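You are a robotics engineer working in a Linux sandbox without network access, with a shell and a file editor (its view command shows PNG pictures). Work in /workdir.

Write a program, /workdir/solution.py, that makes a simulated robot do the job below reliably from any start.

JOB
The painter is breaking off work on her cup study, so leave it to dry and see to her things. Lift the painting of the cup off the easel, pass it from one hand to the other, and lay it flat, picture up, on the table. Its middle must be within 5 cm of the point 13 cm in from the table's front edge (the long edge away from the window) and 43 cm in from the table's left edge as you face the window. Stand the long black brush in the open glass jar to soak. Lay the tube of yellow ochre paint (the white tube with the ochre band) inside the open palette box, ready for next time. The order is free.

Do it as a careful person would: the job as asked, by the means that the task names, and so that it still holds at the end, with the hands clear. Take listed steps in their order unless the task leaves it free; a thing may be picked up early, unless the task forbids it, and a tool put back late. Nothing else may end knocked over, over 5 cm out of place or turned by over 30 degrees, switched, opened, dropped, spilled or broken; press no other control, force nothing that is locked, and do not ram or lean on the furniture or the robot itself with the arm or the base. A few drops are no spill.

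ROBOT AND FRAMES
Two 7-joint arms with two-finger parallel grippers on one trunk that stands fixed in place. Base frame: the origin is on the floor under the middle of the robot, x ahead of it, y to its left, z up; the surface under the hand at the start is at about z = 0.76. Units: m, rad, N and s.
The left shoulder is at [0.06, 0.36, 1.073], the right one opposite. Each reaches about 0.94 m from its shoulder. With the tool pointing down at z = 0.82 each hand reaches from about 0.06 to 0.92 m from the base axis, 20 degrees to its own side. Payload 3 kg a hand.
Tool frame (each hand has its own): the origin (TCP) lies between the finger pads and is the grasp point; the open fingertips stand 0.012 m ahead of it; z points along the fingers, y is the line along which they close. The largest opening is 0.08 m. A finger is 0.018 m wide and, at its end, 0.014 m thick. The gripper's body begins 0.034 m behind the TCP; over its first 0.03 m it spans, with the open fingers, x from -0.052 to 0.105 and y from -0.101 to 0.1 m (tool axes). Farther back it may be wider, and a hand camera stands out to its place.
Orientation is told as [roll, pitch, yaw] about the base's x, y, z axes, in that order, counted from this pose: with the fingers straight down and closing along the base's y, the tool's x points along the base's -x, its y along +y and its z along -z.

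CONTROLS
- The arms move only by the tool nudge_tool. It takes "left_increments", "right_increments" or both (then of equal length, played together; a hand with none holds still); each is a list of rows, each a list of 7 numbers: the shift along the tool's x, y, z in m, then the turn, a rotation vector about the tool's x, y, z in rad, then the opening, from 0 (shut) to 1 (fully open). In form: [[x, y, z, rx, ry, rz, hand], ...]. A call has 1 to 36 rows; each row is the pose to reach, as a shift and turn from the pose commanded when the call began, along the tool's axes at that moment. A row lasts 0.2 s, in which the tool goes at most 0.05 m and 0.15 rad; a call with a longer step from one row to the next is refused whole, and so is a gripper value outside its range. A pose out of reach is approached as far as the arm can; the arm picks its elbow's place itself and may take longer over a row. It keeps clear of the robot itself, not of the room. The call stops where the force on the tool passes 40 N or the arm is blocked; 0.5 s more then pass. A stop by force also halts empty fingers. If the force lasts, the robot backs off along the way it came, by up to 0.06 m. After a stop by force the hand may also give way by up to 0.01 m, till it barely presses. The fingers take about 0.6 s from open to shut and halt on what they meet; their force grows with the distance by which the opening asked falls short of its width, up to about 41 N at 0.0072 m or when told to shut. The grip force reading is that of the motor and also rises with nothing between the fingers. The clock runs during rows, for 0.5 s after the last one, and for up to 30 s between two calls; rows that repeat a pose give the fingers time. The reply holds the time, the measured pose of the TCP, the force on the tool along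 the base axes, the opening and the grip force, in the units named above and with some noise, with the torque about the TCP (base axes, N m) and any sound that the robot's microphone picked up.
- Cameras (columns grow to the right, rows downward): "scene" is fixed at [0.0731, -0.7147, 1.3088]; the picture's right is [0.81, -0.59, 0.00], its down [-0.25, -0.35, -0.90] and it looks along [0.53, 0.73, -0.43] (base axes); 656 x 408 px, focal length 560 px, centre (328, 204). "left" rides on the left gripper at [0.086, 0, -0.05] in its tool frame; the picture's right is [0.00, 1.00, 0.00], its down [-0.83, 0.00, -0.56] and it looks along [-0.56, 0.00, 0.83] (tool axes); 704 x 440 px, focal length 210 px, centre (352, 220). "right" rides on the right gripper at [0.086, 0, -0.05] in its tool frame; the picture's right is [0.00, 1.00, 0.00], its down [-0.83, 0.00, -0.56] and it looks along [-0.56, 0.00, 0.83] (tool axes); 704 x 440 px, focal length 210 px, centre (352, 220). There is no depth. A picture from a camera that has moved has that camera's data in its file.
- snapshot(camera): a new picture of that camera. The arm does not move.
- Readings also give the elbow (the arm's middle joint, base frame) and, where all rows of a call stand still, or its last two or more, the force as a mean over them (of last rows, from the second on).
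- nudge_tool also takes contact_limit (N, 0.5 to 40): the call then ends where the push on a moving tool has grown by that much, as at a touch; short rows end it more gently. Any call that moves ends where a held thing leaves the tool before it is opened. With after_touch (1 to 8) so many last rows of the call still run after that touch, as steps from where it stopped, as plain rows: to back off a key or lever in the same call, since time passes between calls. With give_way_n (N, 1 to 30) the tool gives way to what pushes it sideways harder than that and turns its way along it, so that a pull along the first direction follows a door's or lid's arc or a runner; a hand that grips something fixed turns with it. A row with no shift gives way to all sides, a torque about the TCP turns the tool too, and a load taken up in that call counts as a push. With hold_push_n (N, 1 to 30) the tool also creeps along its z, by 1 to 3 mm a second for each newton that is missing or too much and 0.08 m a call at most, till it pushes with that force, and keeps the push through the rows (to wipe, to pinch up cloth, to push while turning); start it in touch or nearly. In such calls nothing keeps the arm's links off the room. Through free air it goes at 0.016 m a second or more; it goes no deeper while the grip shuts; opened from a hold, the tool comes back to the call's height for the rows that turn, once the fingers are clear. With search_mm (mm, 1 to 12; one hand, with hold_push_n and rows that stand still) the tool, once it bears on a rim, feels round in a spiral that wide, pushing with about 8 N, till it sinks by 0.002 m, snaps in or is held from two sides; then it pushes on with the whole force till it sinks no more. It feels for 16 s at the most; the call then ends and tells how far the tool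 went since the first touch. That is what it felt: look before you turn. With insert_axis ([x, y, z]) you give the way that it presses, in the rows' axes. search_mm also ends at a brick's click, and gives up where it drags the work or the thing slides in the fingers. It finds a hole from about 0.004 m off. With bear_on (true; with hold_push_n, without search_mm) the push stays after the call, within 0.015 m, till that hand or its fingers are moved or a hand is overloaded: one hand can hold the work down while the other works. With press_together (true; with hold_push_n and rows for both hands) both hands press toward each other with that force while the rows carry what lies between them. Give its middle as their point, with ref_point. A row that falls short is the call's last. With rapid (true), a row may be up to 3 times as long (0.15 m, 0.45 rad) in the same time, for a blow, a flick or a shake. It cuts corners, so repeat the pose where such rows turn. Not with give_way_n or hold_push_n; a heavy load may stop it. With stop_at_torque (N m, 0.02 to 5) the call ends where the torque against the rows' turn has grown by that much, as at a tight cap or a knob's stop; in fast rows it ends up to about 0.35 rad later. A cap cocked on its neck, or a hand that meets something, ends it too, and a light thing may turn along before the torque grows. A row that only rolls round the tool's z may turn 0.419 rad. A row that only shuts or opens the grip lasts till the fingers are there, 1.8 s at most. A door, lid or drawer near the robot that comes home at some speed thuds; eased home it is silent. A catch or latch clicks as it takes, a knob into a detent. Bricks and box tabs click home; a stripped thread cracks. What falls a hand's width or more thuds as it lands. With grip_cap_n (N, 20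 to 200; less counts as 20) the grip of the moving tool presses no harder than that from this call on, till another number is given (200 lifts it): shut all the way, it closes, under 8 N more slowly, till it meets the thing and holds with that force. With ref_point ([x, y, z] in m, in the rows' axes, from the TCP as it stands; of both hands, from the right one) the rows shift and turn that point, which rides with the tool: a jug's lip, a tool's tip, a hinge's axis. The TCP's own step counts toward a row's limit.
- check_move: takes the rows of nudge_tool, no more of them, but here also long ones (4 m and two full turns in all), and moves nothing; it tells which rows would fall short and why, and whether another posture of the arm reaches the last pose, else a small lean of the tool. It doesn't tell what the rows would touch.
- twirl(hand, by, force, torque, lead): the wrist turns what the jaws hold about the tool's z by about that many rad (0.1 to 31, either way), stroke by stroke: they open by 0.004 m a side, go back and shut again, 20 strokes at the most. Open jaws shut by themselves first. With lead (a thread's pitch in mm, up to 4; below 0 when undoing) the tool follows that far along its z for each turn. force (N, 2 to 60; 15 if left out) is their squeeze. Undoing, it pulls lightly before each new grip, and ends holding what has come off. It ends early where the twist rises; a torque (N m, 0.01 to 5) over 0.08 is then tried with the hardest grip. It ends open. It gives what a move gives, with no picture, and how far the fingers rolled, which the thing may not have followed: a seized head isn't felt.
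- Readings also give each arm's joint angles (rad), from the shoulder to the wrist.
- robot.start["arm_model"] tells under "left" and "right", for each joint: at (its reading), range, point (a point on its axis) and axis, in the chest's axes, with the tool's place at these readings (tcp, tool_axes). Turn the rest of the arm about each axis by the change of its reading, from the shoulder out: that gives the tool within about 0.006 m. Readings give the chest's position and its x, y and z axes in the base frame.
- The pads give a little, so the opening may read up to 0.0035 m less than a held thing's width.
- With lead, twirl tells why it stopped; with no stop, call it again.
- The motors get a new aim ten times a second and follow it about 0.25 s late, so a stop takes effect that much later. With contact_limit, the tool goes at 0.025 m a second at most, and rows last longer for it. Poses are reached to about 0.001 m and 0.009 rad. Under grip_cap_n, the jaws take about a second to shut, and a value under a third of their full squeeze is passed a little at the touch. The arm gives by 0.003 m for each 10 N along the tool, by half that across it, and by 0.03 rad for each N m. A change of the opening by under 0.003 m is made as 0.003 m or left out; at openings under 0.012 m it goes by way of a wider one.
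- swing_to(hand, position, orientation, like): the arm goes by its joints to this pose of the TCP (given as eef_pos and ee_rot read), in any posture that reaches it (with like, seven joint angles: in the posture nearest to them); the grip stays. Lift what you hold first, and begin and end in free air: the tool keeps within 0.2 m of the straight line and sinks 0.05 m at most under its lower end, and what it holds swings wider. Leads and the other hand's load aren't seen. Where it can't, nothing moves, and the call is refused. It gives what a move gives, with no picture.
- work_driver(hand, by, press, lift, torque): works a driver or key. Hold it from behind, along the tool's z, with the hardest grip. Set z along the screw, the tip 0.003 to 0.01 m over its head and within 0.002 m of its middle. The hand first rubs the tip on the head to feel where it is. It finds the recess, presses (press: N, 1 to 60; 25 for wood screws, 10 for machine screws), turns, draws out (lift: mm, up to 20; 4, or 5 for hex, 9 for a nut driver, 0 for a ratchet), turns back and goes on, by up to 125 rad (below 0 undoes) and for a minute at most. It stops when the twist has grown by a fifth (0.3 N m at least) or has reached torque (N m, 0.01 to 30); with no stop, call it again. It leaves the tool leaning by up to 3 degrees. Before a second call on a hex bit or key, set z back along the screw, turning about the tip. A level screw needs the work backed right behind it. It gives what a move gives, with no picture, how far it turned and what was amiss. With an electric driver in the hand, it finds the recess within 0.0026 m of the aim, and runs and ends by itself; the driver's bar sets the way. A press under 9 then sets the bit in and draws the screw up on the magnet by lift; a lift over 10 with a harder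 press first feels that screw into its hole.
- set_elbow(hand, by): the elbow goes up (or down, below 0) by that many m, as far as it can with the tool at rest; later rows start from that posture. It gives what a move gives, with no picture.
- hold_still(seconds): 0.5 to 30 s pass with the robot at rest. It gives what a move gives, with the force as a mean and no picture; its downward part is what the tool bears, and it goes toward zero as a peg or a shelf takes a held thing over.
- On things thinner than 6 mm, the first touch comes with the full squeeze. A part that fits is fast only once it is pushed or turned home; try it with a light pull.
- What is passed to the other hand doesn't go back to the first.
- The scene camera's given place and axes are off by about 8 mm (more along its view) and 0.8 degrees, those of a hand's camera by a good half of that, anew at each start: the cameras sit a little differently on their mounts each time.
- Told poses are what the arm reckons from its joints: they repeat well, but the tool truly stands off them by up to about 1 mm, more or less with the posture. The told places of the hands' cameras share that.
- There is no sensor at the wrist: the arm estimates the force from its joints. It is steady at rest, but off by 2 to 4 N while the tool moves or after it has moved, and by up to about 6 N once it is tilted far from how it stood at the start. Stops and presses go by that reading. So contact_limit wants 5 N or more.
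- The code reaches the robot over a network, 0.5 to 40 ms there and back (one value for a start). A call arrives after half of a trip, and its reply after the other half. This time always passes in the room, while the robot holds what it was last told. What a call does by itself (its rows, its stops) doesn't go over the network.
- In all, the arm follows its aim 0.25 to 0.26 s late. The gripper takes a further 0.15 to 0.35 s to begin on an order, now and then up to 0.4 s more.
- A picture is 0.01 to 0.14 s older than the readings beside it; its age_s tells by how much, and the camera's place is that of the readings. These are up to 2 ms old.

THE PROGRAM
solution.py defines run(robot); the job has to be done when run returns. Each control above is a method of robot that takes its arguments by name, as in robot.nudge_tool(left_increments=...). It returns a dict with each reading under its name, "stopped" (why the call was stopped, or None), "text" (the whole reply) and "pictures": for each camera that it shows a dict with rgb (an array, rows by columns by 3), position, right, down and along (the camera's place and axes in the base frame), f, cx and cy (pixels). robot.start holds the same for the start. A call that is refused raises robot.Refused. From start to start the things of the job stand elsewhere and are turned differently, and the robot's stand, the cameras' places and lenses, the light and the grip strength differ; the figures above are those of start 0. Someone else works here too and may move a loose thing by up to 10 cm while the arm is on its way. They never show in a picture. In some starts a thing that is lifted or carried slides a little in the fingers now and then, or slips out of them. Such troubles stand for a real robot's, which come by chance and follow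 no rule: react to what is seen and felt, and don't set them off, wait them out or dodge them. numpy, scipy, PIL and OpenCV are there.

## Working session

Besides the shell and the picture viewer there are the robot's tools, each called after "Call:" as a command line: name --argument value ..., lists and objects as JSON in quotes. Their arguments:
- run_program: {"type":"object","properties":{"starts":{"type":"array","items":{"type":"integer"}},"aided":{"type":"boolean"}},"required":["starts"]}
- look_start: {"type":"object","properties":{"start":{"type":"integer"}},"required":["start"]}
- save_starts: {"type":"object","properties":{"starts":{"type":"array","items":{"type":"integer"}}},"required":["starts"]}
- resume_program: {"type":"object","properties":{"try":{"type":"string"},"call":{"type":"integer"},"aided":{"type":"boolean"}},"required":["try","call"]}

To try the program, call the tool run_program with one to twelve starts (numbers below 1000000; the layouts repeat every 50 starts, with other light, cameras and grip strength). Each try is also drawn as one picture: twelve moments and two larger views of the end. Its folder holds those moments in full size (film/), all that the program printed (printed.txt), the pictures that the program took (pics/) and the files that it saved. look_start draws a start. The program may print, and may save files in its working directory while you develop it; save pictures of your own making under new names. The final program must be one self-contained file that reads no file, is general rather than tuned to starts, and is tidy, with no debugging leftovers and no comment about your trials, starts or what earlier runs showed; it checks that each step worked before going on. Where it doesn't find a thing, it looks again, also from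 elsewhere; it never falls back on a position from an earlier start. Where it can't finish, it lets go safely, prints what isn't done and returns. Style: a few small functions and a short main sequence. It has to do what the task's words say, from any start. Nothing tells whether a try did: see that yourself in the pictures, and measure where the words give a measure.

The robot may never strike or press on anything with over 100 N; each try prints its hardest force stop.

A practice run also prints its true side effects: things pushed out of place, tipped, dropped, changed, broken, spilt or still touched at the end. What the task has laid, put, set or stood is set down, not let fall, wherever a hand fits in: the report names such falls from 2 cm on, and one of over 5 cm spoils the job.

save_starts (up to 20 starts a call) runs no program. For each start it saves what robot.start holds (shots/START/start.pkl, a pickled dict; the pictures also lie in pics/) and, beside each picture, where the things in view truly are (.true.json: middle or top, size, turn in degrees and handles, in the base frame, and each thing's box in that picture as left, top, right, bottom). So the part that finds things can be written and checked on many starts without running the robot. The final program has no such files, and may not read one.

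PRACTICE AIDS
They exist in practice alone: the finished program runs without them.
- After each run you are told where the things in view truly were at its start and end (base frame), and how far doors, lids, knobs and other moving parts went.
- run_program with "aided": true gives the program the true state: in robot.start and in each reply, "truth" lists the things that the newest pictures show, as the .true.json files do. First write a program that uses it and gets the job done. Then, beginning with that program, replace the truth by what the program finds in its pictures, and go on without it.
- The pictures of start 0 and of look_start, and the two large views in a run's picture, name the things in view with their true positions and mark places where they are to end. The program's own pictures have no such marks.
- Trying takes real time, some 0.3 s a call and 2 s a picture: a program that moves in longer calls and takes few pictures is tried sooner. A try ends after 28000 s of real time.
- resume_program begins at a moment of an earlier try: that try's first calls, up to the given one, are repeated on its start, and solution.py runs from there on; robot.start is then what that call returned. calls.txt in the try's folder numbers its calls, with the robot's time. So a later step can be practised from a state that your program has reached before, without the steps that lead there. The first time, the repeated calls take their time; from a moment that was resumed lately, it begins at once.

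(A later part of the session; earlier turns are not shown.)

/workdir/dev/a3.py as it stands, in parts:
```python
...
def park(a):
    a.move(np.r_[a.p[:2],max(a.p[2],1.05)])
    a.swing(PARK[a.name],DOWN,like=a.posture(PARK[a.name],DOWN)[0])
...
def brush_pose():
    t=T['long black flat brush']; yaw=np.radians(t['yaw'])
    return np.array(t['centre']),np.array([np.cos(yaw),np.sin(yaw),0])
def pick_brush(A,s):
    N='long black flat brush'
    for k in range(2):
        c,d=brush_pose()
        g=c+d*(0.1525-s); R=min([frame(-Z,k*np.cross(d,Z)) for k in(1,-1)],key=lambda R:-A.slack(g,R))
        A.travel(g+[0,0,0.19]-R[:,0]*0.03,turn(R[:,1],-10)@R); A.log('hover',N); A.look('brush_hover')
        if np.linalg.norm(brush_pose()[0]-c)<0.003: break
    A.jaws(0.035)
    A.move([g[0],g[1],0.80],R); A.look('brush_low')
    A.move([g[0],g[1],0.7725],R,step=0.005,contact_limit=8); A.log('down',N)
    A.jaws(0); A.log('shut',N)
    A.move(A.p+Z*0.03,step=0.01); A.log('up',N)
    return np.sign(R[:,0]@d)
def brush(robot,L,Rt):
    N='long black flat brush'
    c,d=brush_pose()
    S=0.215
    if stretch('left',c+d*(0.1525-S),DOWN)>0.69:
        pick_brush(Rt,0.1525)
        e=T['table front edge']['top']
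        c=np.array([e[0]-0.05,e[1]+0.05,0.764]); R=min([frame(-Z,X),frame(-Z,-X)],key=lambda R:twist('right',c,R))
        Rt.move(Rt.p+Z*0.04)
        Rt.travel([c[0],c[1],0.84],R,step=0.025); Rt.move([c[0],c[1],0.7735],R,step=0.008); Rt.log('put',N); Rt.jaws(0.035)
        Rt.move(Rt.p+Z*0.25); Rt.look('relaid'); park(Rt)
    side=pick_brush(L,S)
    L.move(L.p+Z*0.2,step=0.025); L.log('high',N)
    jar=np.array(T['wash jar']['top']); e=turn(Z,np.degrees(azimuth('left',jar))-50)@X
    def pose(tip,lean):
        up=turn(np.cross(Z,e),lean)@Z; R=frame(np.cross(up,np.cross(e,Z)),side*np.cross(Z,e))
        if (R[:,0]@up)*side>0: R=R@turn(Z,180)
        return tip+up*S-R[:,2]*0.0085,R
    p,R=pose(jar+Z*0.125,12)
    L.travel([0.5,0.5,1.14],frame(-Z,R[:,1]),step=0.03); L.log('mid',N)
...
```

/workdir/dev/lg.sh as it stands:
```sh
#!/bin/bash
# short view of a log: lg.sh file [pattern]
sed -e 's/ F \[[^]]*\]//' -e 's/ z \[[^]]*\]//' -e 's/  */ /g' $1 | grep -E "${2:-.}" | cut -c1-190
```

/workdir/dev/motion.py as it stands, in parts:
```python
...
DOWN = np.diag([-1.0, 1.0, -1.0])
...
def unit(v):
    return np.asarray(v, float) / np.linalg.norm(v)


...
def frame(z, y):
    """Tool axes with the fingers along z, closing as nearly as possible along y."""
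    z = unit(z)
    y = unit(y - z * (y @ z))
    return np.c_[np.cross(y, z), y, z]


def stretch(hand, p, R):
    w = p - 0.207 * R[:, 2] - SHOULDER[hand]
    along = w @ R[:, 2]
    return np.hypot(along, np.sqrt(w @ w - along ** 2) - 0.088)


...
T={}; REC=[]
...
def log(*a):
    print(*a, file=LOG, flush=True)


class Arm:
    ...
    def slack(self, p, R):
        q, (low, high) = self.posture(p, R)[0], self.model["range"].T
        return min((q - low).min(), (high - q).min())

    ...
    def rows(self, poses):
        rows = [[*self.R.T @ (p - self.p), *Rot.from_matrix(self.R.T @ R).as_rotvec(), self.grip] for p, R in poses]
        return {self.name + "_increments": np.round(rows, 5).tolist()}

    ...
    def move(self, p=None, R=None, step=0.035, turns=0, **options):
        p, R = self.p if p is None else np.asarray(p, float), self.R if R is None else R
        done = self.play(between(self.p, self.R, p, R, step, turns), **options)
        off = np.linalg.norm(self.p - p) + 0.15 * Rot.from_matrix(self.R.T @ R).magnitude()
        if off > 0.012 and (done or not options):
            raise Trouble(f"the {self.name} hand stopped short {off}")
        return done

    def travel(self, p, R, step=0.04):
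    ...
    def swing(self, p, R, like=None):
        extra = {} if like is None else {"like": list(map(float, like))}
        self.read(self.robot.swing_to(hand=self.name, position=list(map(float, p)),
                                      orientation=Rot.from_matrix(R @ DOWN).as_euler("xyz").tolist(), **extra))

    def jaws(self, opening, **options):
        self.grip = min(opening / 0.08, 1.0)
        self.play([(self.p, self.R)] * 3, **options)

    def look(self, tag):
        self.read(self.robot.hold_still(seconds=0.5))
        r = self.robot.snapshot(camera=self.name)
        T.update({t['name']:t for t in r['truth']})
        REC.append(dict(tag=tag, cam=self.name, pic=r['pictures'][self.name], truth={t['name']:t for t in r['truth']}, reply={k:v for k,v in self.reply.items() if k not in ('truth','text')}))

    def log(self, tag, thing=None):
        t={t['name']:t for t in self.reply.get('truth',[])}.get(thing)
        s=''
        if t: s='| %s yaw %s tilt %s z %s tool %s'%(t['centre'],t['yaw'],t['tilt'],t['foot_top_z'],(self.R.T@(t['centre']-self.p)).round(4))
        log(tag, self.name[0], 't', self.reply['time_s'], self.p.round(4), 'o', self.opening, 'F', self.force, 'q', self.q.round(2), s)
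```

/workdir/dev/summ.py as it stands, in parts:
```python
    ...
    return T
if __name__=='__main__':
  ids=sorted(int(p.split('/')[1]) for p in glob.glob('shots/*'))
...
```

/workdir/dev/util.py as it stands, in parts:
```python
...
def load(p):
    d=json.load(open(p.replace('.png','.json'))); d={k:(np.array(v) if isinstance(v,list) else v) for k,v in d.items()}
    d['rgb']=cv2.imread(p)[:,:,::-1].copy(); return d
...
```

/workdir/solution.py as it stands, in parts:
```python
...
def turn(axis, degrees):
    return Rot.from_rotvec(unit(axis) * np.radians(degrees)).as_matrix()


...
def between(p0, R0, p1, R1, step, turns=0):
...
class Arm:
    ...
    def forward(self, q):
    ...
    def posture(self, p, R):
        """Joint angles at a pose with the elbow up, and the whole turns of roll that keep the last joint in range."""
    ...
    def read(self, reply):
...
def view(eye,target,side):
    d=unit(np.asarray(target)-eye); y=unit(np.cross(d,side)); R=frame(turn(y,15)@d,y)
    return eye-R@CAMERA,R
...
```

```bash
cd /workdir && dev/lg.sh runs/013_start102/log.txt 'seen|hand l'; cat > /tmp/t.py <<'EOF'
import os,pickle,time; os.chdir('/tmp')
exec(open('/workdir/solution.py').read())
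class Rb: start=pickle.load(open('/workdir/shots/2/start.pkl','rb'))
L=Arm(Rb,'left')
L.q=np.array([-0.12,0.01,-0.14,2.79,1.69,1.53,1.91]); L.p,L.R=L.forward(L.q)[:2]
p,R=L.p+Z*0.12+Y*0.05,turn(L.R[:,2],40)@L.R
L.q,t=L.posture(p,R); L.p,L.R=p,R; print(L.q,t)
goal=np.array([.33,.2,.76])
p,R=view(goal+[0.03,0.30,0.36],goal+Z*0.05,Y)
q,t=L.posture(p,R); print(q,t)
for a,b in between(L.p,L.R,p,R,.04,t)[::3]:
    L.q,_=L.posture(a,b); L.p,L.R=a,b; print(L.q)
EOF
python /tmp/t.py
```

```text
hand l t 73.6 [0.4747 0.1918 0.9712] o 0.0037 q [-0.2 0.04 0.16 2.74 1.89 1.44 1.91] | [0.461, 0.081, 0.97] yaw -68.0 tilt 1 tool [-0.0546 -0.0004 0.0974]
seen l t 79.9 [0.4746 0.1919 0.971 ] o 0.0037 q [-0.2 0.05 0.16 2.73 1.89 1.44 1.91] | [0.461, 0.081, 0.97] yaw -68.0 tilt 1 tool [-0.0543 -0.0004 0.0976]
[-0.4182 -0.3463 -0.002   2.7862  1.5443  1.5923  1.574 ] 0.0
[-0.4257 -0.6533  0.0092  2.5609  0.4254  1.5417 -2.0446] 1.0
[-0.4268 -0.3632 -0.0001  2.7826  1.5132  1.5809  1.4786]
[-0.4442 -0.4097 -0.      2.7696  1.4182  1.5509  1.1913]
[-0.4581 -0.4506 -0.0001  2.7538  1.3221  1.5287  0.9018]
[-0.4685 -0.4862 -0.0003  2.7357  1.2257  1.5134  0.6096]
[-0.4754 -0.5171 -0.0005  2.7157  1.1295  1.504   0.3143]
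[-0.4786 -0.5438 -0.0007  2.6946  1.034   1.4993  0.016 ]
[-0.4783 -0.5669 -0.0009  2.6727  0.9393  1.4985 -0.2854]
[-0.4744 -0.5869 -0.0012  2.6507  0.8456  1.5007 -0.5896]
[-0.4669 -0.6044 -0.0015  2.6292  0.7529  1.5054 -0.8964]
[-0.4561 -0.6197 -0.0017  2.6086  0.6611  1.5122 -1.2054]
[-0.4419 -0.6334 -0.0019  2.5894  0.5701  1.5208 -1.5164]
[-0.4247 -0.6458 -0.0022  2.572   0.4799  1.5309 -1.8291]
```

```bash
cd /workdir && python - <<'EOF'
s=open('dev/motion.py').read()
s=s.replace('''        rows = [[*self.R.T @ (p - self.p), *Rot.from_matrix(self.R.T @ R).as_rotvec(), self.grip] for p, R in poses]
''','''        rows, before = [], np.zeros(3)
        for p, R in poses:
            spin = Rot.from_matrix(self.R.T @ R).as_rotvec()
            before = spin - 2 * np.pi * unit(spin) if spin @ before < -1 else spin
            rows.append([*self.R.T @ (p - self.p), *before, self.grip])
''')
s=s.replace("return min((q - low).min(), (high - q).min())","return min(*(q - low), *(high - q), q[3] - 0.7)")
open('dev/motion.py','w').write(s)
s=open('dev/a3.py').read()
a=s.index("def pick_brush"); b=s.index("    A.jaws(0.035)\n")
s=s[:a]+'''def brush_grips(A,c,d,places):
    out=[]
    for s in places:
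        for k in (1,-1):
            g=c+d*(0.1525-s); R=frame(-Z,k*np.cross(d,Z)); hover=c+R[:,0]*0.025+Z*0.2
            out.append((min(A.slack(g,R),A.slack(hover,R),0.4)-abs(s-0.1525),A,s,g,hover,R))
    return out
def pick_brush(A,s):
    N='long black flat brush'
    for k in range(2):
        c,d=brush_pose()
        sl,_,s,g,hover,R=max(brush_grips(A,c,d,[s]),key=lambda o:o[0])
        A.travel(hover,R); A.log('hover %.2f'%sl,N); A.look('brush_hover')
        if np.linalg.norm(brush_pose()[0]-c)<0.003: break
'''+s[b:]
a=s.index("    if stretch('left',c+d"); b=s.index("    side=pick_brush")
s=s[:a]+'''    if max(o[0] for o in brush_grips(L,c,d,[S]))<0.04:
        _,A,s,*_=max(brush_grips(L,c,d,[.1,.15,.2])+brush_grips(Rt,c,d,[.1,.15,.2]),key=lambda o:o[0])
        pick_brush(A,s)
        e=T['table front edge']['top']
        c=np.array([e[0]-0.04,e[1]+0.07,0.764]); off=A.R.T@(brush_pose()[0]-A.p); R=max([frame(-Z,X),frame(-Z,-X)],key=lambda R:A.slack(c,R)); c=c-R@off
        A.move(A.p+Z*0.02)
        A.travel([c[0],c[1],0.82],R,step=0.025); A.move([c[0],c[1],0.7735],R,step=0.008); A.log('put',N); A.jaws(0.035)
        A.move(A.p+Z*0.2)
        if A is Rt: park(Rt)
'''+s[b:]
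open('dev/a3.py','w').write(s)
EOF
cat dev/motion.py dev/a3.py > solution.py
```

```text
(no output)
```

Call:
run_program --starts '[102,155,208]' --aided true

```text
start 102: the program ran to its end; ended at 139 s after 104 calls; force stops 0; side effects: none; picture: runs/014_start102/film.png
truly, at the start (base frame, m): cup painting middle [0.718, 0.072, 0.86], turned -74.0 degrees; table front edge top [0.33, -0.2, 0.76], turned -90.0 degrees; long black flat brush middle [0.249, -0.349, 0.764], turned 109.0 degrees; wash jar top [0.58, 0.28, 0.764], turned -90.0 degrees; tube of yellow ochre paint middle [0.8, -0.327, 0.767], turned -90.0 degrees; palette top [0.546, -0.318, 0.764], turned -92.0 degrees; varnish spray button middle [0.485, 0.585, 0.917], slid to -0.0 (shut 0.0, open 0.003); can of picture varnish middle [0.485, 0.585, 0.834], turned -90.0 degrees; palette box middle [0.546, -0.318, 0.777], turned -92.0 degrees; blank canvas panel middle [0.625, 0.44, 0.762], turned -88.0 degrees; blob of brown paint middle [0.564, -0.183, 0.773], slid to -0.0 (shut 0.0, open 0.002); blob of crimson paint middle [0.619, -0.291, 0.772], slid to -0.0 (shut 0.0, open 0.002); blob of yellow ochre paint middle [0.606, -0.382, 0.773], slid to -0.0 (shut 0.0, open 0.002); blob of orange paint middle [0.629, -0.265, 0.776], slid to -0.0 (shut 0.0, open 0.002); blob of white paint middle [0.637, -0.299, 0.775], slid to -0.0 (shut 0.0, open 0.002); blob of blue paint middle [0.614, -0.185, 0.774], slid to -0.0 (shut 0.0, open 0.002)
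truly, at the end (base frame, m): cup painting middle [0.329, 0.201, 0.762], turned -90.0 degrees; table front edge top [0.33, -0.2, 0.76], turned -90.0 degrees; long black flat brush middle [0.249, -0.349, 0.764], turned 109.0 degrees; wash jar top [0.58, 0.28, 0.764], turned -90.0 degrees; tube of yellow ochre paint middle [0.8, -0.327, 0.767], turned -90.0 degrees; palette top [0.546, -0.318, 0.764], turned -92.0 degrees; varnish spray button middle [0.485, 0.585, 0.917], slid to -0.0 (shut 0.0, open 0.003); can of picture varnish middle [0.485, 0.585, 0.834], turned -90.0 degrees; work lamp head middle [0.696, -0.653, 1.246], turned to -35.0 degrees (shut -35.0, open 0.0); brush wash jar middle [0.58, 0.28, 0.806], turned -90.0 degrees; eraser middle [0.485, 0.25, 0.766], turned -80.0 degrees; blank canvas panel middle [0.625, 0.44, 0.762], turned -88.0 degrees; steel oil dipper middle [0.635, -0.625, 0.773], turned -90.0 degrees; wide green brush middle [0.611, -0.544, 0.767], turned -3.0 degrees; blob of yellow paint middle [0.611, -0.443, 0.773], slid to -0.0 (shut 0.0, open 0.002); red round brush middle [0.623, -0.504, 0.763], turned -2.0 degrees
truly, parts that move: varnish spray button slides from 0 (shut) to 3 (open) mm: -0 at the start, -0 to -0 on the way, -0 at the end; blob of brown paint slides from 0 (shut) to 2 (open) mm: -0 at the start, -0 to -0 on the way, -0 at the end; blob of crimson paint slides from 0 (shut) to 2 (open) mm: -0 at the start, -0 to -0 on the way, -0 at the end; blob of yellow ochre paint slides from 0 (shut) to 2 (open) mm: -0 at the start, -0 to -0 on the way, -0 at the end; blob of orange paint slides from 0 (shut) to 2 (open) mm: -0 at the start, -0 to -0 on the way, -0 at the end; blob of white paint slides from 0 (shut)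 to 2 (open) mm: -0 at the start, -0 to -0 on the way, -0 at the end; blob of blue paint slides from 0 (shut) to 2 (open) mm: -0 at the start, -0 to -0 on the way, -0 at the end; work lamp head turns from -35 (shut) to 0 (open) degrees: -35 at the start, -35 to -35 on the way, -35 at the end
refused it found no way there; nothing moved

start 155: the program ran to its end; ended at 231 s after 166 calls; force stops 0; side effects: none; picture: runs/014_start155/film.png
truly, at the start (base frame, m): cup painting middle [0.768, 0.072, 0.86], turned -74.0 degrees; table front edge top [0.38, -0.2, 0.76], turned -90.0 degrees; long black flat brush middle [0.313, -0.348, 0.764], turned -121.0 degrees; wash jar top [0.529, 0.362, 0.764], turned -180.0 degrees; tube of yellow ochre paint middle [0.85, -0.327, 0.767], turned -90.0 degrees; palette top [0.644, -0.263, 0.764], turned -91.0 degrees; eraser middle [0.535, 0.25, 0.766], turned -80.0 degrees; brush wash jar middle [0.529, 0.362, 0.806], turned -180.0 degrees; palette box middle [0.644, -0.263, 0.777], turned -91.0 degrees; black paint rag middle [0.642, 0.057, 0.766], its own corners [[0.547, 0.184, 0.761], [0.58, -0.051, 0.762], [0.745, -0.055, 0.761], [0.705, 0.145, 0.77]], 71% lying open; remote number nine key middle [0.57, -0.084, 0.78], slid to -0.0 (shut 0.0, open 0.001); remote number seven key middle [0.57, -0.058, 0.78], slid to -0.0 (shut 0.0, open 0.001); blob of yellow ochre paint middle [0.706, -0.325, 0.773], slid to -0.0 (shut 0.0, open 0.002); remote number zero key middle [0.555, -0.071, 0.78], slid to -0.0 (shut 0.0, open 0.001); remote number four key middle [0.585, -0.058, 0.78], slid to -0.0 (shut 0.0, open 0.001); remote number eight key middle [0.57, -0.071, 0.78], slid to -0.0 (shut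 0.0, open 0.001)
truly, at the end (base frame, m): cup painting middle [0.38, 0.202, 0.762], turned -90.0 degrees; table front edge top [0.38, -0.2, 0.76], turned -90.0 degrees; long black flat brush middle [0.555, 0.326, 0.897], turned 128.0 degrees; wash jar top [0.529, 0.362, 0.764], turned -180.0 degrees; tube of yellow ochre paint middle [0.609, -0.289, 0.777], turned -90.0 degrees; palette top [0.644, -0.263, 0.764], turned -91.0 degrees; belly of the yellow ochre paint tube middle [0.609, -0.293, 0.782], turned to 0.0 degrees (shut 0.0, open 4.0); blob of crimson paint middle [0.717, -0.234, 0.772], slid to -0.0 (shut 0.0, open 0.002); blob of white paint middle [0.735, -0.242, 0.775], slid to -0.0 (shut 0.0, open 0.002); blob of orange paint middle [0.726, -0.207, 0.776], slid to -0.0 (shut 0.0, open 0.002); palette box middle [0.644, -0.263, 0.777], turned -91.0 degrees; varnish spray button middle [0.535, 0.585, 0.917], slid to -0.0 (shut 0.0, open 0.003); blob of yellow ochre paint middle [0.706, -0.325, 0.773], slid to -0.0 (shut 0.0, open 0.002); cap of the yellow ochre paint tube middle [0.609, -0.339, 0.783], turned -90.0 degrees; blob of violet paint middle [0.738, -0.165, 0.774], slid to -0.0 (shut 0.0, open 0.002); blob of yellow paint middle [0.713, -0.386, 0.773], slid to -0.0 (shut 0.0, open 0.002)
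truly, parts that move: remote number nine key slides from 0 (shut) to 1 (open) mm: -0 at the start, -0 to -0 on the way, -0 at the end; remote number seven key slides from 0 (shut) to 1 (open) mm: -0 at the start, -0 to -0 on the way, -0 at the end; blob of yellow ochre paint slides from 0 (shut) to 2 (open) mm: -0 at the start, -0 to -0 on the way, -0 at the end; remote number zero key slides from 0 (shut) to 1 (open) mm: -0 at the start, -0 to -0 on the way, -0 at the end; remote number four key slides from 0 (shut) to 1 (open) mm: -0 at the start, -0 to -0 on the way, -0 at the end; remote number eight key slides from 0 (shut) to 1 (open) mm: -0 at the start, -0 to -0 on the way, -0 at the end; remote number five key slides from 0 (shut) to 1 (open) mm: -0 at the start, -0 to -0 on the way, -0 at the end; blob of brown paint slides from 0 (shut) to 2 (open) mm: -0 at the start, -0 to -0 on the way, -0 at the end

start 208: the program ran to its end; ended at 241 s after 166 calls; force stops 0; side effects: none; picture: runs/014_start208/film.png
truly, at the start (base frame, m): cup painting middle [0.818, 0.072, 0.86], turned -74.0 degrees; table front edge top [0.43, -0.2, 0.76], turned -90.0 degrees; long black flat brush middle [0.374, -0.373, 0.764], turned -126.0 degrees; wash jar top [0.565, 0.407, 0.764], turned -20.0 degrees; tube of yellow ochre paint middle [0.9, -0.327, 0.767], turned -90.0 degrees; palette top [0.672, -0.293, 0.764], turned 97.0 degrees; blob of white paint middle [0.586, -0.327, 0.775], slid to -0.0 (shut 0.0, open 0.002); blob of orange paint middle [0.599, -0.36, 0.776], slid to -0.0 (shut 0.0, open 0.002); blob of crimson paint middle [0.604, -0.332, 0.772], slid to -0.0 (shut 0.0, open 0.002); blob of violet paint middle [0.593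, -0.403, 0.774], slid to -0.0 (shut 0.0, open 0.002); eraser middle [0.585, 0.25, 0.766], turned -80.0 degrees; blob of yellow ochre paint middle [0.602, -0.24, 0.773], slid to -0.0 (shut 0.0, open 0.002); blob of yellow paint middle [0.588, -0.181, 0.773], slid to -0.0 (shut 0.0, open 0.002); blob of blue paint middle [0.627, -0.436, 0.774], slid to -0.0 (shut 0.0, open 0.002); brush wash jar middle [0.565, 0.407, 0.806], turned -20.0 degrees; palette box middle [0.672, -0.293, 0.777], turned 97.0 degrees
truly, at the end (base frame, m): cup painting middle [0.429, 0.202, 0.762], turned -90.0 degrees; table front edge top [0.43, -0.2, 0.76], turned -90.0 degrees; long black flat brush middle [0.597, 0.377, 0.897], turned 138.0 degrees; wash jar top [0.565, 0.407, 0.764], turned -20.0 degrees; tube of yellow ochre paint middle [0.713, -0.256, 0.777], turned -141.0 degrees; palette top [0.672, -0.293, 0.764], turned 97.0 degrees; cap of the yellow ochre paint tube middle [0.674, -0.288, 0.783], turned -141.0 degrees; belly of the yellow ochre paint tube middle [0.71, -0.259, 0.782], turned to 0.0 degrees (shut 0.0, open 4.0); palette box middle [0.672, -0.293, 0.777], turned 97.0 degrees; blob of crimson paint middle [0.604, -0.332, 0.772], slid to -0.0 (shut 0.0, open 0.002); blob of yellow ochre paint middle [0.602, -0.24, 0.773], slid to -0.0 (shut 0.0, open 0.002); blob of white paint middle [0.586, -0.327, 0.775], slid to -0.0 (shut 0.0, open 0.002); blob of orange paint middle [0.599, -0.36, 0.776], slid to -0.0 (shut 0.0, open 0.002); blob of brown paint middle [0.677, -0.429, 0.773], slid to -0.0 (shut 0.0, open 0.002); blob of violet paint middle [0.593, -0.403, 0.774], slid to -0.0 (shut 0.0, open 0.002); blob of yellow paint middle [0.588, -0.181, 0.773], slid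 to -0.0 (shut 0.0, open 0.002)
truly, parts that move: blob of white paint slides from 0 (shut) to 2 (open) mm: -0 at the start, -0 to -0 on the way, -0 at the end; blob of orange paint slides from 0 (shut) to 2 (open) mm: -0 at the start, -0 to -0 on the way, -0 at the end; blob of crimson paint slides from 0 (shut) to 2 (open) mm: -0 at the start, -0 to -0 on the way, -0 at the end; blob of violet paint slides from 0 (shut) to 2 (open) mm: -0 at the start, -0 to -0 on the way, -0 at the end; blob of yellow ochre paint slides from 0 (shut) to 2 (open) mm: -0 at the start, -0 to -0 on the way, -0 at the end; blob of yellow paint slides from 0 (shut) to 2 (open) mm: -0 at the start, -0 to -0 on the way, -0 at the end; blob of blue paint slides from 0 (shut) to 2 (open) mm: -0 at the start, -0 to -0 on the way, -0 at the end; varnish spray button slides from 0 (shut) to 3 (open) mm: -0 at the start, -0 to -0 on the way, -0 at the end
```

```bash
cd /workdir && dev/lg.sh runs/014_start102/log.txt '!|STOP|check|path|REF'; grep -h -A3 "no clear" runs/014_start102/log.txt | cut -c1-500; for s in 155 208; do dev/lg.sh runs/014_start$s/log.txt '!|STOP|check|path|REF|hover|mid|above|watch|plan'; done
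cat > dev/recs.py <<'EOF'
import pickle,glob,sys,cv2,numpy as np
def recs(tag=None,cam=None,pat='runs/0*'):
    out=[]
    for f in sorted(glob.glob('/workdir/'+pat+'/rec.pkl')):
        run=f.split('/')[-2]
        if run[:3] in('012','013'): continue
        R=pickle.load(open(f,'rb')); T={}
        for r in R:
            T.update(r['truth']); r['all']=dict(T); r['run']=run; r['R']=R
            if (tag is None or r['tag'] in tag.split(',')) and cam in(None,r['cam']): out.append(r)
    return out
def sheet(ims,out,cols,scale=1.0,labels=None):
    ims=[cv2.resize(np.ascontiguousarray(i),None,fx=scale,fy=scale,interpolation=cv2.INTER_AREA if scale<=1 else cv2.INTER_CUBIC) for i in ims]
    H=max(i.shape[0] for i in ims);W=max(i.shape[1] for i in ims)
    o=np.zeros((H*((len(ims)+cols-1)//cols),W*cols,3),np.uint8)
    for k,i in enumerate(ims):
        y,x=k//cols*H,k%cols*W; o[y:y+i.shape[0],x:x+i.shape[1]]=i if i.ndim==3 else i[...,None]
        if labels: cv2.putText(o,labels[k],(x+3,y+13),0,0.42,(0,255,0),1)
    cv2.imwrite(out,o[:,:,::-1])
if __name__=='__main__':
    rs=recs(None if sys.argv[2]=='-' else sys.argv[2],sys.argv[5] if len(sys.argv)>5 else None,pat='runs/'+sys.argv[1])
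    sheet([r['pic']['rgb'] for r in rs],'/workdir/view/a.png',int(sys.argv[3]),float(sys.argv[4]),[r['run'][9:]+' '+r['cam'][0]+' '+r['tag'] for r in rs])
EOF
python dev/recs.py 014_start155 - 4 0.56
```

```text
 check left hand would fall short: row 19, 20, 21 (row 19: the arm would meet the other arm; short by 0.02 m and 0.035 rad; no clear posture reaches the last pose from here; it does with the
no path, swing left [ 0.2409 -0.3254 0.964 ] [ 1.3115 0.5967 0.0018 1.4879 -0.0013 1.0569 0.0745]
REFUSED it found no way there; nothing moved
  check left hand would fall short: row 19, 20, 21 (row 19: the arm would meet the other arm; short by 0.02 m and 0.035 rad; no clear posture reaches the last pose from here; it does with the tool turned by [-0.087, 0.244, 0.0] rad about the base axes)
no path, swing left [ 0.2409 -0.3254  0.964 ] [ 1.3115  0.5967  0.0018  1.4879 -0.0013  1.0569  0.0745]
REFUSED it found no way there; nothing moved
hover 0.34 l t 144.0 [ 0.3279 -0.326 0.9628] o 0.0598 q [ 0.8 0.79 0.58 1.3 -0.44 1.18 -0.7 ] | [0.313, -0.348, 0.764] yaw -121.0 tilt 1 tool [-0.0275 -0.002 0.1987]
mid l t 166.0 [0.5002 0.4991 1.14 ] o 0.0054 q [-0.46 -0.31 0.14 2.22 0.05 1.22 1.92] | [0.46, 0.547, 1.13] yaw 130.0 tilt 5 tool [-0.0626 -0.0002 0.0097]
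watch r t 172.2 [0.4548 0.2688 1.0694] o 0.0799 q [ 0.31 0.5 0.78 1.77 -0.88 0.48 0.74] 
above l t 176.1 [0.5523 0.3343 1.1013] o 0.0054 q [-0.05 -0.29 -0.18 2.59 1.7 1.04 0.84] | [0.55, 0.337, 1.038] yaw 130.0 tilt 78 tool [-0.0627 -0.0001 0.0097]
above l t 179.0 [0.5525 0.3346 1.1002] o 0.0054 q [-0.05 -0.29 -0.18 2.6 1.71 1.03 0.84] | [0.55, 0.337, 1.037] yaw 131.0 tilt 78 tool [-0.0625 0.0002 0.0099]
plan (np.float64(0.04420226221725988), np.float64(0.037000000000000005), (0, 0, 0, 1, np.float64(0.017), np.float64(0.7076)))
hover r t 210.3 [ 0.8503 -0.3488 0.858 ] o 0.0371 q [-0.22 1.13 0.46 0.9 -0.45 1.18 -1.41] | [0.85, -0.327, 0.767] yaw -90.0 tilt 83 tool [-0.0218 0.0005 0.091 ]
STOP right stopped in row 4 (right hand): the force on the tool changed by as much as was asked; the commanded pose now lies on the row's line, as far along as the tool got
hover 0.12 l t 148.5 [ 0.3878 -0.3527 0.9626] o 0.0602 q [ 0.89 1.02 0.53 0.86 -0.45 1.36 -0.91] | [0.374, -0.373, 0.764] yaw -126.0 tilt 1 tool [-0.0245 0.0018 0.1986]
mid l t 169.7 [0.4994 0.5009 1.1389] o 0.0046 q [-0.39 -0.3 0.07 2.22 0.02 1.22 2.03] | [0.455, 0.545, 1.129] yaw 135.0 tilt 28 tool [-0.0626 0.0001 0.0096]
watch r t 176.0 [0.5007 0.3072 1.0774] o 0.0795 q [ 0.48 0.62 0.62 1.52 -0.67 0.5 0.43] 
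above l t 179.9 [0.5909 0.3818 1.1014] o 0.0046 q [-0.02 -0.18 -0.27 2.48 1.73 1.03 0.83] | [0.588, 0.384, 1.038] yaw 136.0 tilt 79 tool [-0.0628 0.0004 0.0094]
above l t 182.7 [0.5907 0.3807 1.1007] o 0.0046 q [-0.02 -0.18 -0.27 2.48 1.73 1.02 0.83] | [0.588, 0.383, 1.037] yaw 136.0 tilt 79 tool [-0.0631 0.0002 0.0097]
plan (np.float64(1.319527346203692), np.float64(0.07234466033820608), (-50, 25, 0, -1, np.float64(0.0115), np.float64(0.7009)))
hover r t 217.6 [ 0.8917 -0.3466 0.8554] o 0.0726 q [ 0.06 1.06 -0.14 1.07 0.59 0.75 2.07] | [0.9, -0.327, 0.767] yaw -90.0 tilt 83 tool [-0.02 -0.0096 0.0882]
```

View /workdir/view/a.png

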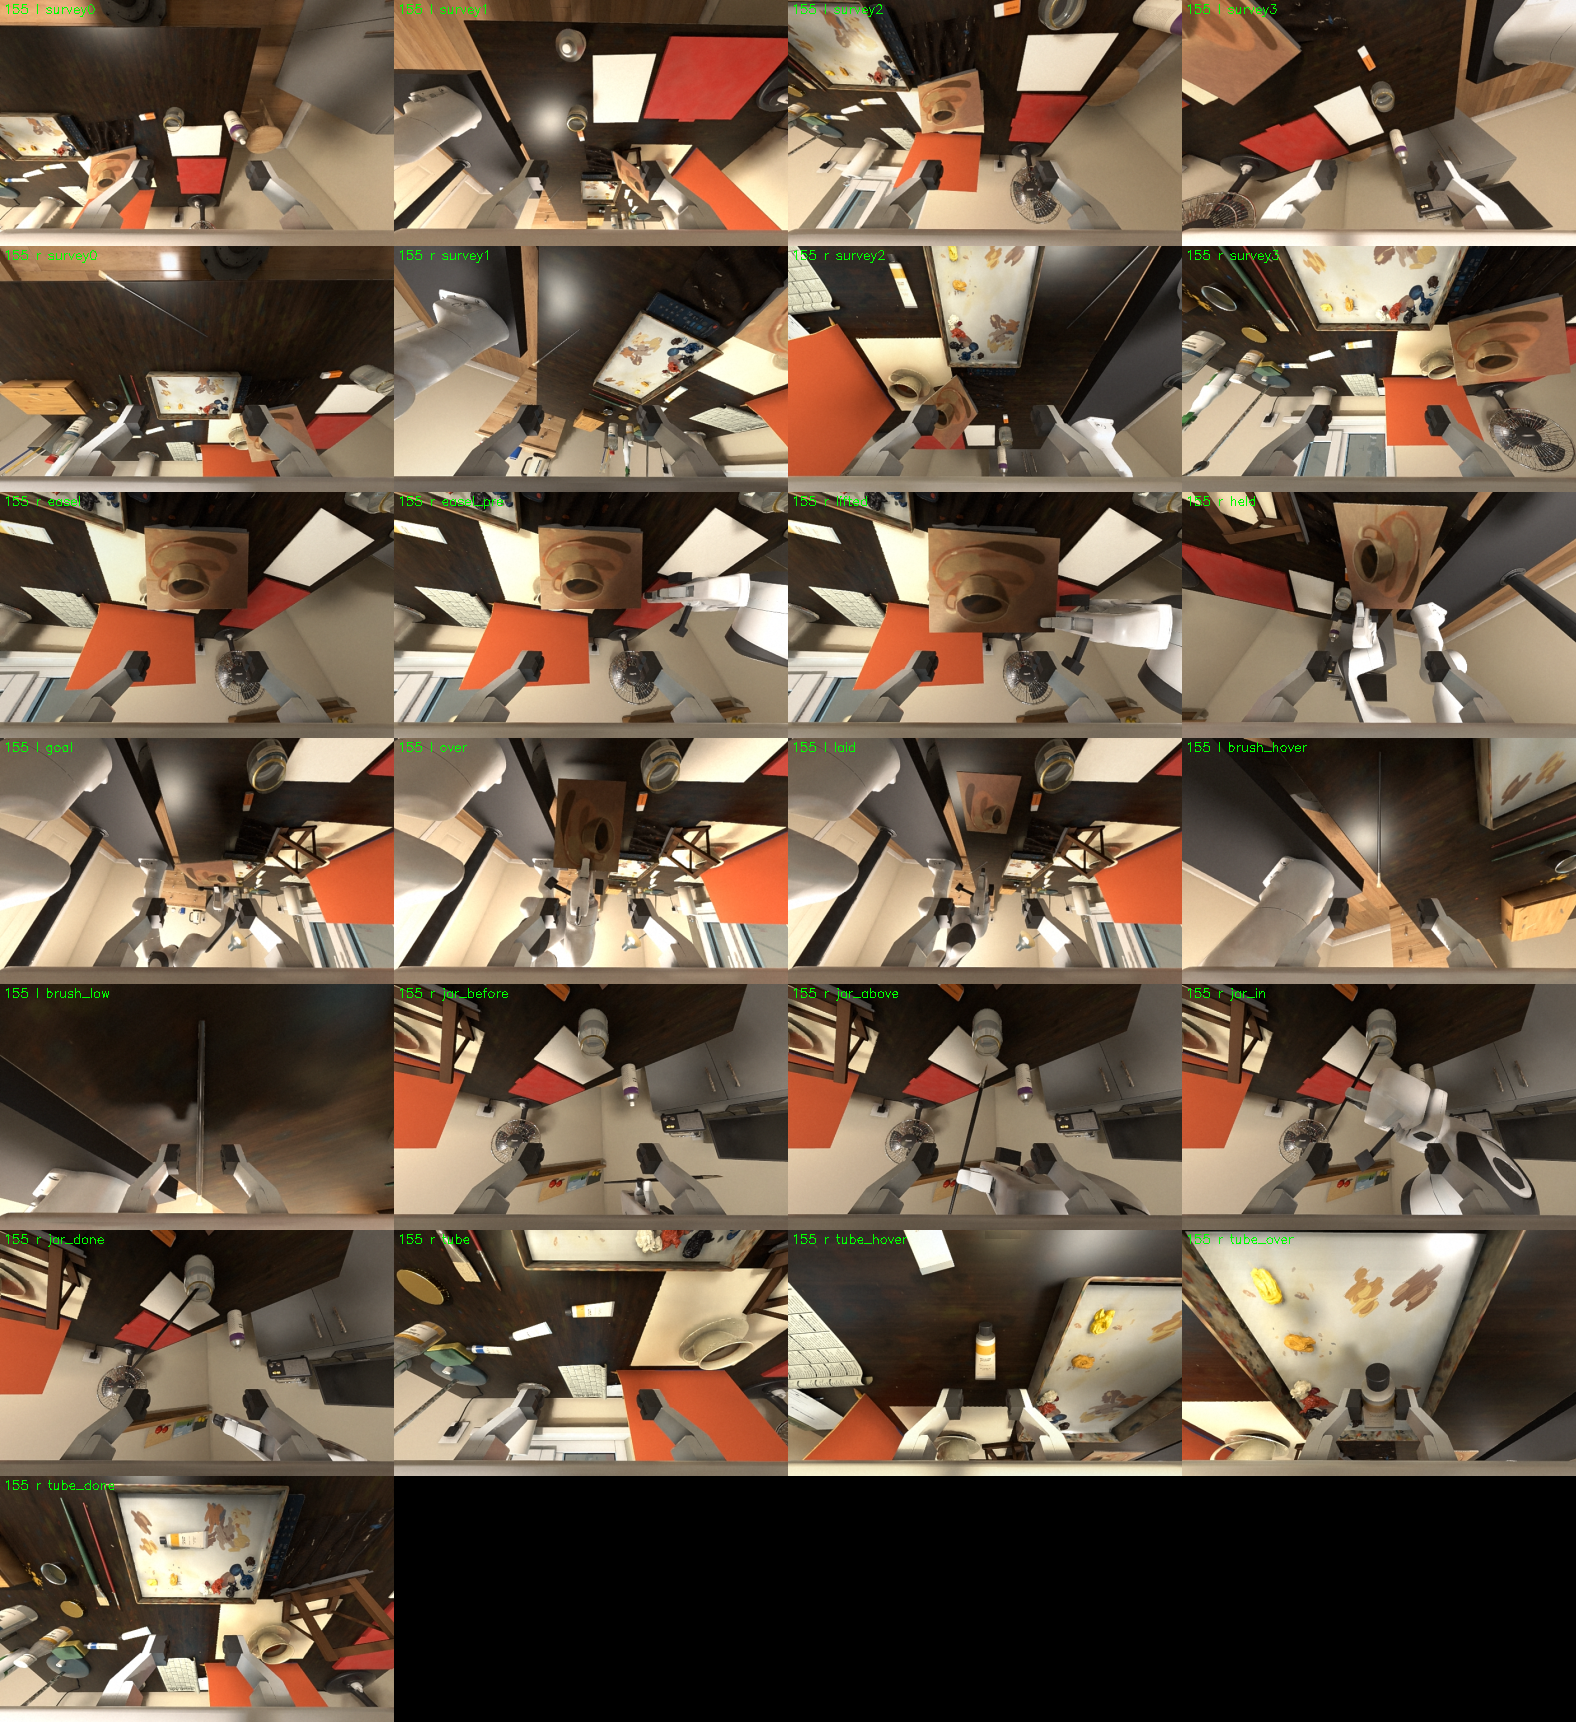

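```bash
cd /workdir && cat dev/motion.py dev/a3.py > solution.py && cat >> solution.py <<'EOF'
def run(robot):
    L,Rt=Arm(robot,'left'),Arm(robot,'right')
    c,d=brush_pose()
    def test(A):
        for s in (.06,.1,.15,.215,.26):
            out=[]
            for k in (1,-1):
                for tilt in (0,-20,20):
                    g=c+d*(0.1525-s); g[2]=.773; R=frame(-Z,k*np.cross(d,Z))@turn(Y,tilt)
                    q,turns=A.posture(g,R)
                    t=robot.check_move(**A.rows((between(A.p,A.R,g+Z*0.04,R,.08,turns)+[(g,R)])[::-2][::-1]))['text']
                    out.append('%5.2f %s'%(A.slack(g,R),'ok ' if 'would fall short' not in t else ('M' if 'meet' in t else 'J')+('p ' if 'another posture' in t else '  ')))
            log(A.name[0],s,*out)
    park(L); L.travel([.4,-.05,.97],DOWN)
    for p in ([.36,-.6,1.1],[.1,-.75,1.1]):
        Rt.swing(np.array(p),DOWN,Rt.posture(np.array(p),DOWN)[0]); log(p,Rt.q); test(L)
    park(L); Rt.swing(np.array([.42,-.4,.95]),DOWN,Rt.posture(np.array([.42,-.4,.95]),DOWN)[0]); test(Rt)
EOF
```

```text
(no output)
```

Call:
run_program --starts '[2]' --aided true

```text
start 2: the program ran to its end; ended at 19 s after 99 calls; force stops 0; side effects: canvas doesn't lie flat; picture: runs/015_start2/film.png
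truly, at the start (base frame, m): cup painting middle [0.718, 0.073, 0.86], turned -74.0 degrees; table front edge top [0.33, -0.2, 0.76], turned -90.0 degrees; long black flat brush middle [0.249, -0.349, 0.764], turned 109.0 degrees; wash jar top [0.58, 0.28, 0.764], turned -90.0 degrees; tube of yellow ochre paint middle [0.8, -0.327, 0.767], turned -90.0 degrees; palette top [0.546, -0.318, 0.764], turned -92.0 degrees; palette box middle [0.546, -0.318, 0.777], turned -92.0 degrees; blob of crimson paint middle [0.619, -0.291, 0.772], slid to -0.0 (shut 0.0, open 0.002); blob of orange paint middle [0.629, -0.264, 0.776], slid to -0.0 (shut 0.0, open 0.002); blob of white paint middle [0.637, -0.299, 0.775], slid to -0.0 (shut 0.0, open 0.002); blob of yellow ochre paint middle [0.606, -0.382, 0.773], slid to -0.0 (shut 0.0, open 0.002); blob of brown paint middle [0.564, -0.183, 0.773], slid to -0.0 (shut 0.0, open 0.002); blob of violet paint middle [0.642, -0.222, 0.774], slid to -0.0 (shut 0.0, open 0.002); blob of blue paint middle [0.614, -0.185, 0.774], slid to -0.0 (shut 0.0, open 0.002); blob of yellow paint middle [0.611, -0.443, 0.773], slid to -0.0 (shut 0.0, open 0.002); black paint rag middle [0.592, 0.057, 0.766], its own corners [[0.497, 0.184, 0.761], [0.53, -0.051, 0.762], [0.695, -0.055, 0.761], [0.655, 0.146, 0.77]], 71% lying open
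truly, at the end (base frame, m): cup painting middle [0.718, 0.073, 0.86], turned -74.0 degrees; table front edge top [0.33, -0.2, 0.76], turned -90.0 degrees; long black flat brush middle [0.249, -0.349, 0.764], turned 109.0 degrees; wash jar top [0.58, 0.28, 0.764], turned -90.0 degrees; tube of yellow ochre paint middle [0.8, -0.327, 0.767], turned -90.0 degrees; palette top [0.546, -0.318, 0.764], turned -92.0 degrees; palette box middle [0.546, -0.318, 0.777], turned -92.0 degrees; blob of yellow ochre paint middle [0.606, -0.382, 0.773], slid to -0.0 (shut 0.0, open 0.002); blob of yellow paint middle [0.611, -0.443, 0.773], slid to -0.0 (shut 0.0, open 0.002); blob of crimson paint middle [0.619, -0.291, 0.772], slid to -0.0 (shut 0.0, open 0.002); blob of white paint middle [0.637, -0.299, 0.775], slid to -0.0 (shut 0.0, open 0.002); red round brush middle [0.623, -0.504, 0.763], turned -1.0 degrees; blob of orange paint middle [0.629, -0.264, 0.776], slid to -0.0 (shut 0.0, open 0.002); can of picture varnish middle [0.485, 0.585, 0.834], turned -90.0 degrees; blob of brown paint middle [0.564, -0.183, 0.773], slid to -0.0 (shut 0.0, open 0.002); wide green brush middle [0.611, -0.544, 0.767], turned -3.0 degrees
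truly, parts that move: blob of crimson paint slides from 0 (shut) to 2 (open) mm: -0 at the start, -0 to -0 on the way, -0 at the end; blob of orange paint slides from 0 (shut) to 2 (open) mm: -0 at the start, -0 to -0 on the way, -0 at the end; blob of white paint slides from 0 (shut) to 2 (open) mm: -0 at the start, -0 to -0 on the way, -0 at the end; blob of yellow ochre paint slides from 0 (shut) to 2 (open) mm: -0 at the start, -0 to -0 on the way, -0 at the end; blob of brown paint slides from 0 (shut) to 2 (open) mm: -0 at the start, -0 to -0 on the way, -0 at the end; blob of violet paint slides from 0 (shut) to 2 (open) mm: -0 at the start, -0 to -0 on the way, -0 at the end; blob of blue paint slides from 0 (shut) to 2 (open) mm: -0 at the start, -0 to -0 on the way, -0 at the end; blob of yellow paint slides from 0 (shut) to 2 (open) mm: -0 at the start, -0 to -0 on the way, -0 at the end
```

```bash
cd /workdir && cat $(ls -d runs/*_start2 | tail -1)/log.txt
```

```text
[0.36, -0.6, 1.1] [-0.637 -0.531 -0.035  2.519 -0.019  1.152 -0.66 ]
l 0.06  1.00 M    0.63 M    0.76 M    0.58 M    0.56 M    0.44 M  
l 0.1  0.90 M    0.71 M    0.49 M    0.58 M    0.49 M    0.51 M  
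l 0.15  0.66 M    0.82 M   -0.22 M    0.57 M   -0.22 M    0.56 M  
l 0.215  0.01 Mp   0.61 ok  -0.47 J    0.01 Mp   0.02 J    0.59 ok 
l 0.26 -0.23 J    0.22 ok   0.31 J   -0.23 M    0.31 J    0.22 ok 
[0.1, -0.75, 1.1] [-1.398 -0.504 -0.065  2.499 -0.035  1.147 -1.44 ]
l 0.06  1.00 M    0.63 M    0.76 M    0.58 M    0.56 M    0.44 M  
l 0.1  0.90 M    0.71 M    0.49 M    0.58 M    0.49 M    0.51 M  
l 0.15  0.66 M    0.82 M   -0.22 M    0.57 M   -0.22 M    0.56 M  
l 0.215  0.01 M    0.61 ok  -0.47 M    0.01 M    0.02 M    0.59 ok 
l 0.26 -0.23 M    0.22 ok   0.31 M   -0.23 M    0.31 M    0.22 ok 
r 0.06 -0.24 J   -0.04 M   -0.03 J   -0.24 J   -0.03 J   -0.04 J  
r 0.1 -0.25 J   -0.04 J   -0.04 J   -0.25 J   -0.04 J   -0.04 J  
r 0.15 -0.24 J   -0.02 J   -0.03 J   -0.24 J   -0.03 J   -0.02 J  
r 0.215 -0.17 Jp   0.04 Jp   0.02 ok  -0.17 Jp   0.02 ok   0.04 Jp 
r 0.26 -0.10 ok   0.11 Mp   0.08 ok  -0.10 ok   0.08 ok   0.11 Jp 
```

```bash
cd /workdir
cat > dev/cal.py <<'EOF'
import sys; sys.path.insert(0,'/workdir/dev')
from recs import *
from scipy.optimize import least_squares
from scipy.spatial.transform import Rotation as Rot
import itertools,time
np.set_printoptions(precision=2,suppress=True,linewidth=170)
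TABLE=.76
class View:
    def __init__(s,pic,fix=np.zeros(6)):
        s.pic=pic; s.rgb=pic['rgb']; s.f=pic['f']; s.centre=np.array([pic['cx'],pic['cy']])
        s.mount(fix)
    def mount(s,fix):
        A=np.c_[s.pic['right'],s.pic['down'],s.pic['along']]
        s.eye=np.array(s.pic['position'])+A@fix[:3]; s.axes=A@cv2.Rodrigues(np.array(fix[3:]))[0]
    def pixels(s,P):
        d=(P-s.eye)@s.axes
        return s.centre+s.f*d[...,:2]/np.maximum(d[...,2:],1e-3)
    def rays(s,px):
        d=np.c_[(px-s.centre)/s.f,np.ones(len(px))]@s.axes.T
        return d/np.linalg.norm(d,axis=1,keepdims=True)
    def sample(s,P,img=None):
        px=s.pixels(P).astype(np.float32)
        out=cv2.remap(s.rgb if img is None else img,px[...,0]-.5,px[...,1]-.5,cv2.INTER_LINEAR)
        ok=(px[...,0]>2)&(px[...,0]<702)&(px[...,1]>2)&(px[...,1]<275)
        return out,ok
def calibrate(pics,verbose=False):
    V=[View(p) for p in pics]
    res=.0012
    xs,ys=np.arange(.15,1.1,res),np.arange(-.7,.8,res)
    G=np.stack([*np.meshgrid(xs,ys),np.full((len(ys),len(xs)),TABLE+.01)],-1)
    sift=cv2.SIFT_create(contrastThreshold=0.015); F=[]
    for v in V:
        im,ok=v.sample(G); g=(255*np.sqrt(im.mean(-1)/255)).astype(np.uint8)
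        ok&=np.linalg.norm(G-v.eye,axis=-1)<.62
        kp,de=sift.detectAndCompute(g,cv2.erode(ok.astype(np.uint8),np.ones((15,15))))
        P=np.array([[xs[0]+res*k.pt[0],ys[0]+res*k.pt[1],TABLE+.01] for k in kp]); F.append((P,de))
    pairs=[]
    for i,j in itertools.combinations(range(len(V)),2):
        m=[(a.queryIdx,a.trainIdx) for a,b in cv2.BFMatcher().knnMatch(F[i][1],F[j][1],k=2) if a.distance<.8*b.distance and np.linalg.norm(F[i][0][a.queryIdx]-F[j][0][a.trainIdx])<.04]
        if m:
            m=np.array(m); pairs.append((i,j,V[i].pixels(F[i][0][m[:,0]]),V[j].pixels(F[j][0][m[:,1]])))
    def gaps(x):
        for v in V: v.mount(x*[.004,.004,.004,.006,.006,.006])
        out=[]
        for i,j,a,b in pairs:
            n=np.cross(V[i].rays(a),V[j].rays(b)); out.append(n@(V[j].eye-V[i].eye)/np.linalg.norm(n,axis=1))
        return np.r_[np.concatenate(out)/.001,x*.5]
    r=least_squares(gaps,np.zeros(6),loss='soft_l1'); r=least_squares(gaps,r.x,loss='cauchy')
    sd=np.sqrt(np.diag(np.linalg.inv(r.jac.T@r.jac)))*[4,4,4,6,6,6]
    if verbose: print([len(p[2]) for p in pairs],'med %.2f->%.2f'%(np.median(abs(gaps(np.zeros(6)))),np.median(abs(r.fun))),r.x*[4,4,4,6,6,6],'sd',sd)
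    return r.x*[.004,.004,.004,.006,.006,.006]
if __name__=='__main__':
    for run in sorted({r['run'] for r in recs('survey0')}):
        for cam in('left','right'):
            rs=recs('survey0,survey1,survey2,survey3',cam,'runs/'+run); t=time.time()
            print(run,cam,end=' '); calibrate([r['pic'] for r in rs],True)
            rs=recs(None,cam,'runs/'+run); print('   all',end=' '); calibrate([r['pic'] for r in rs if r['tag'] in 'survey0,survey1,survey2,survey3,goal,easel,jar_before,tube,tube_done,brush_hover'.split(',')],False)
            print(calibrate([r['pic'] for r in rs if r['tag'] in 'survey0,survey1,survey2,survey3,goal,easel,jar_before,tube,tube_done,brush_hover'.split(',')])*1000)
EOF
time python dev/cal.py
```

```text
014_start102 left [10, 11, 22, 8, 8, 60] med 1.52->0.69 [ 1.26 -1.27 -1.35 -0.27 -6.38  2.28] sd [1.01 3.68 3.45 2.22 2.13 2.62]
   all [ 0.87 -2.89  0.49  0.12 -5.55  0.98]
014_start102 right [111, 89, 12, 85, 25, 66] med 5.65->0.36 [ 0.45 -4.84 -4.65  2.2   1.34 -8.81] sd [0.48 0.71 0.45 1.23 1.01 0.76]
   all [ 0.54 -4.83 -4.76  2.36  1.02 -8.85]
014_start155 left [7, 10, 17, 14, 12, 56] med 4.61->0.60 [-3.91  0.71 -2.7  -0.84  3.32 -5.79] sd [1.07 4.83 4.14 2.58 2.05 2.57]
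   all [-3.73  2.3  -2.78  0.37  3.29 -5.95]
014_start155 right [85, 61, 11, 101, 58, 124] med 2.17->0.39 [ 1.74  0.63  0.46 -4.8  -5.39 -0.46] sd [0.46 0.66 0.39 1.21 0.98 0.68]
   all [ 0.8   1.17  0.83 -4.58 -2.76  0.23]
014_start208 left [7, 7, 19, 8, 12, 78] med 2.69->0.48 [ 0.82 -5.79  2.62  0.02  4.41 -0.5 ] sd [1.43 4.   3.38 1.75 2.85 2.44]
   all [ 1.4  -4.12  1.44  0.62  3.26  0.29]
014_start208 right [21, 5, 5, 29, 57, 91] med 1.72->0.37 [ 1.47  3.85  0.55 -5.77 -6.67  8.26] sd [0.94 2.47 1.26 1.92 1.76 1.41]
   all [ 2.5   7.41 -1.33 -1.86 -8.89  9.23]
real	0m26.053s
user	0m25.570s
sys	0m5.047s
```

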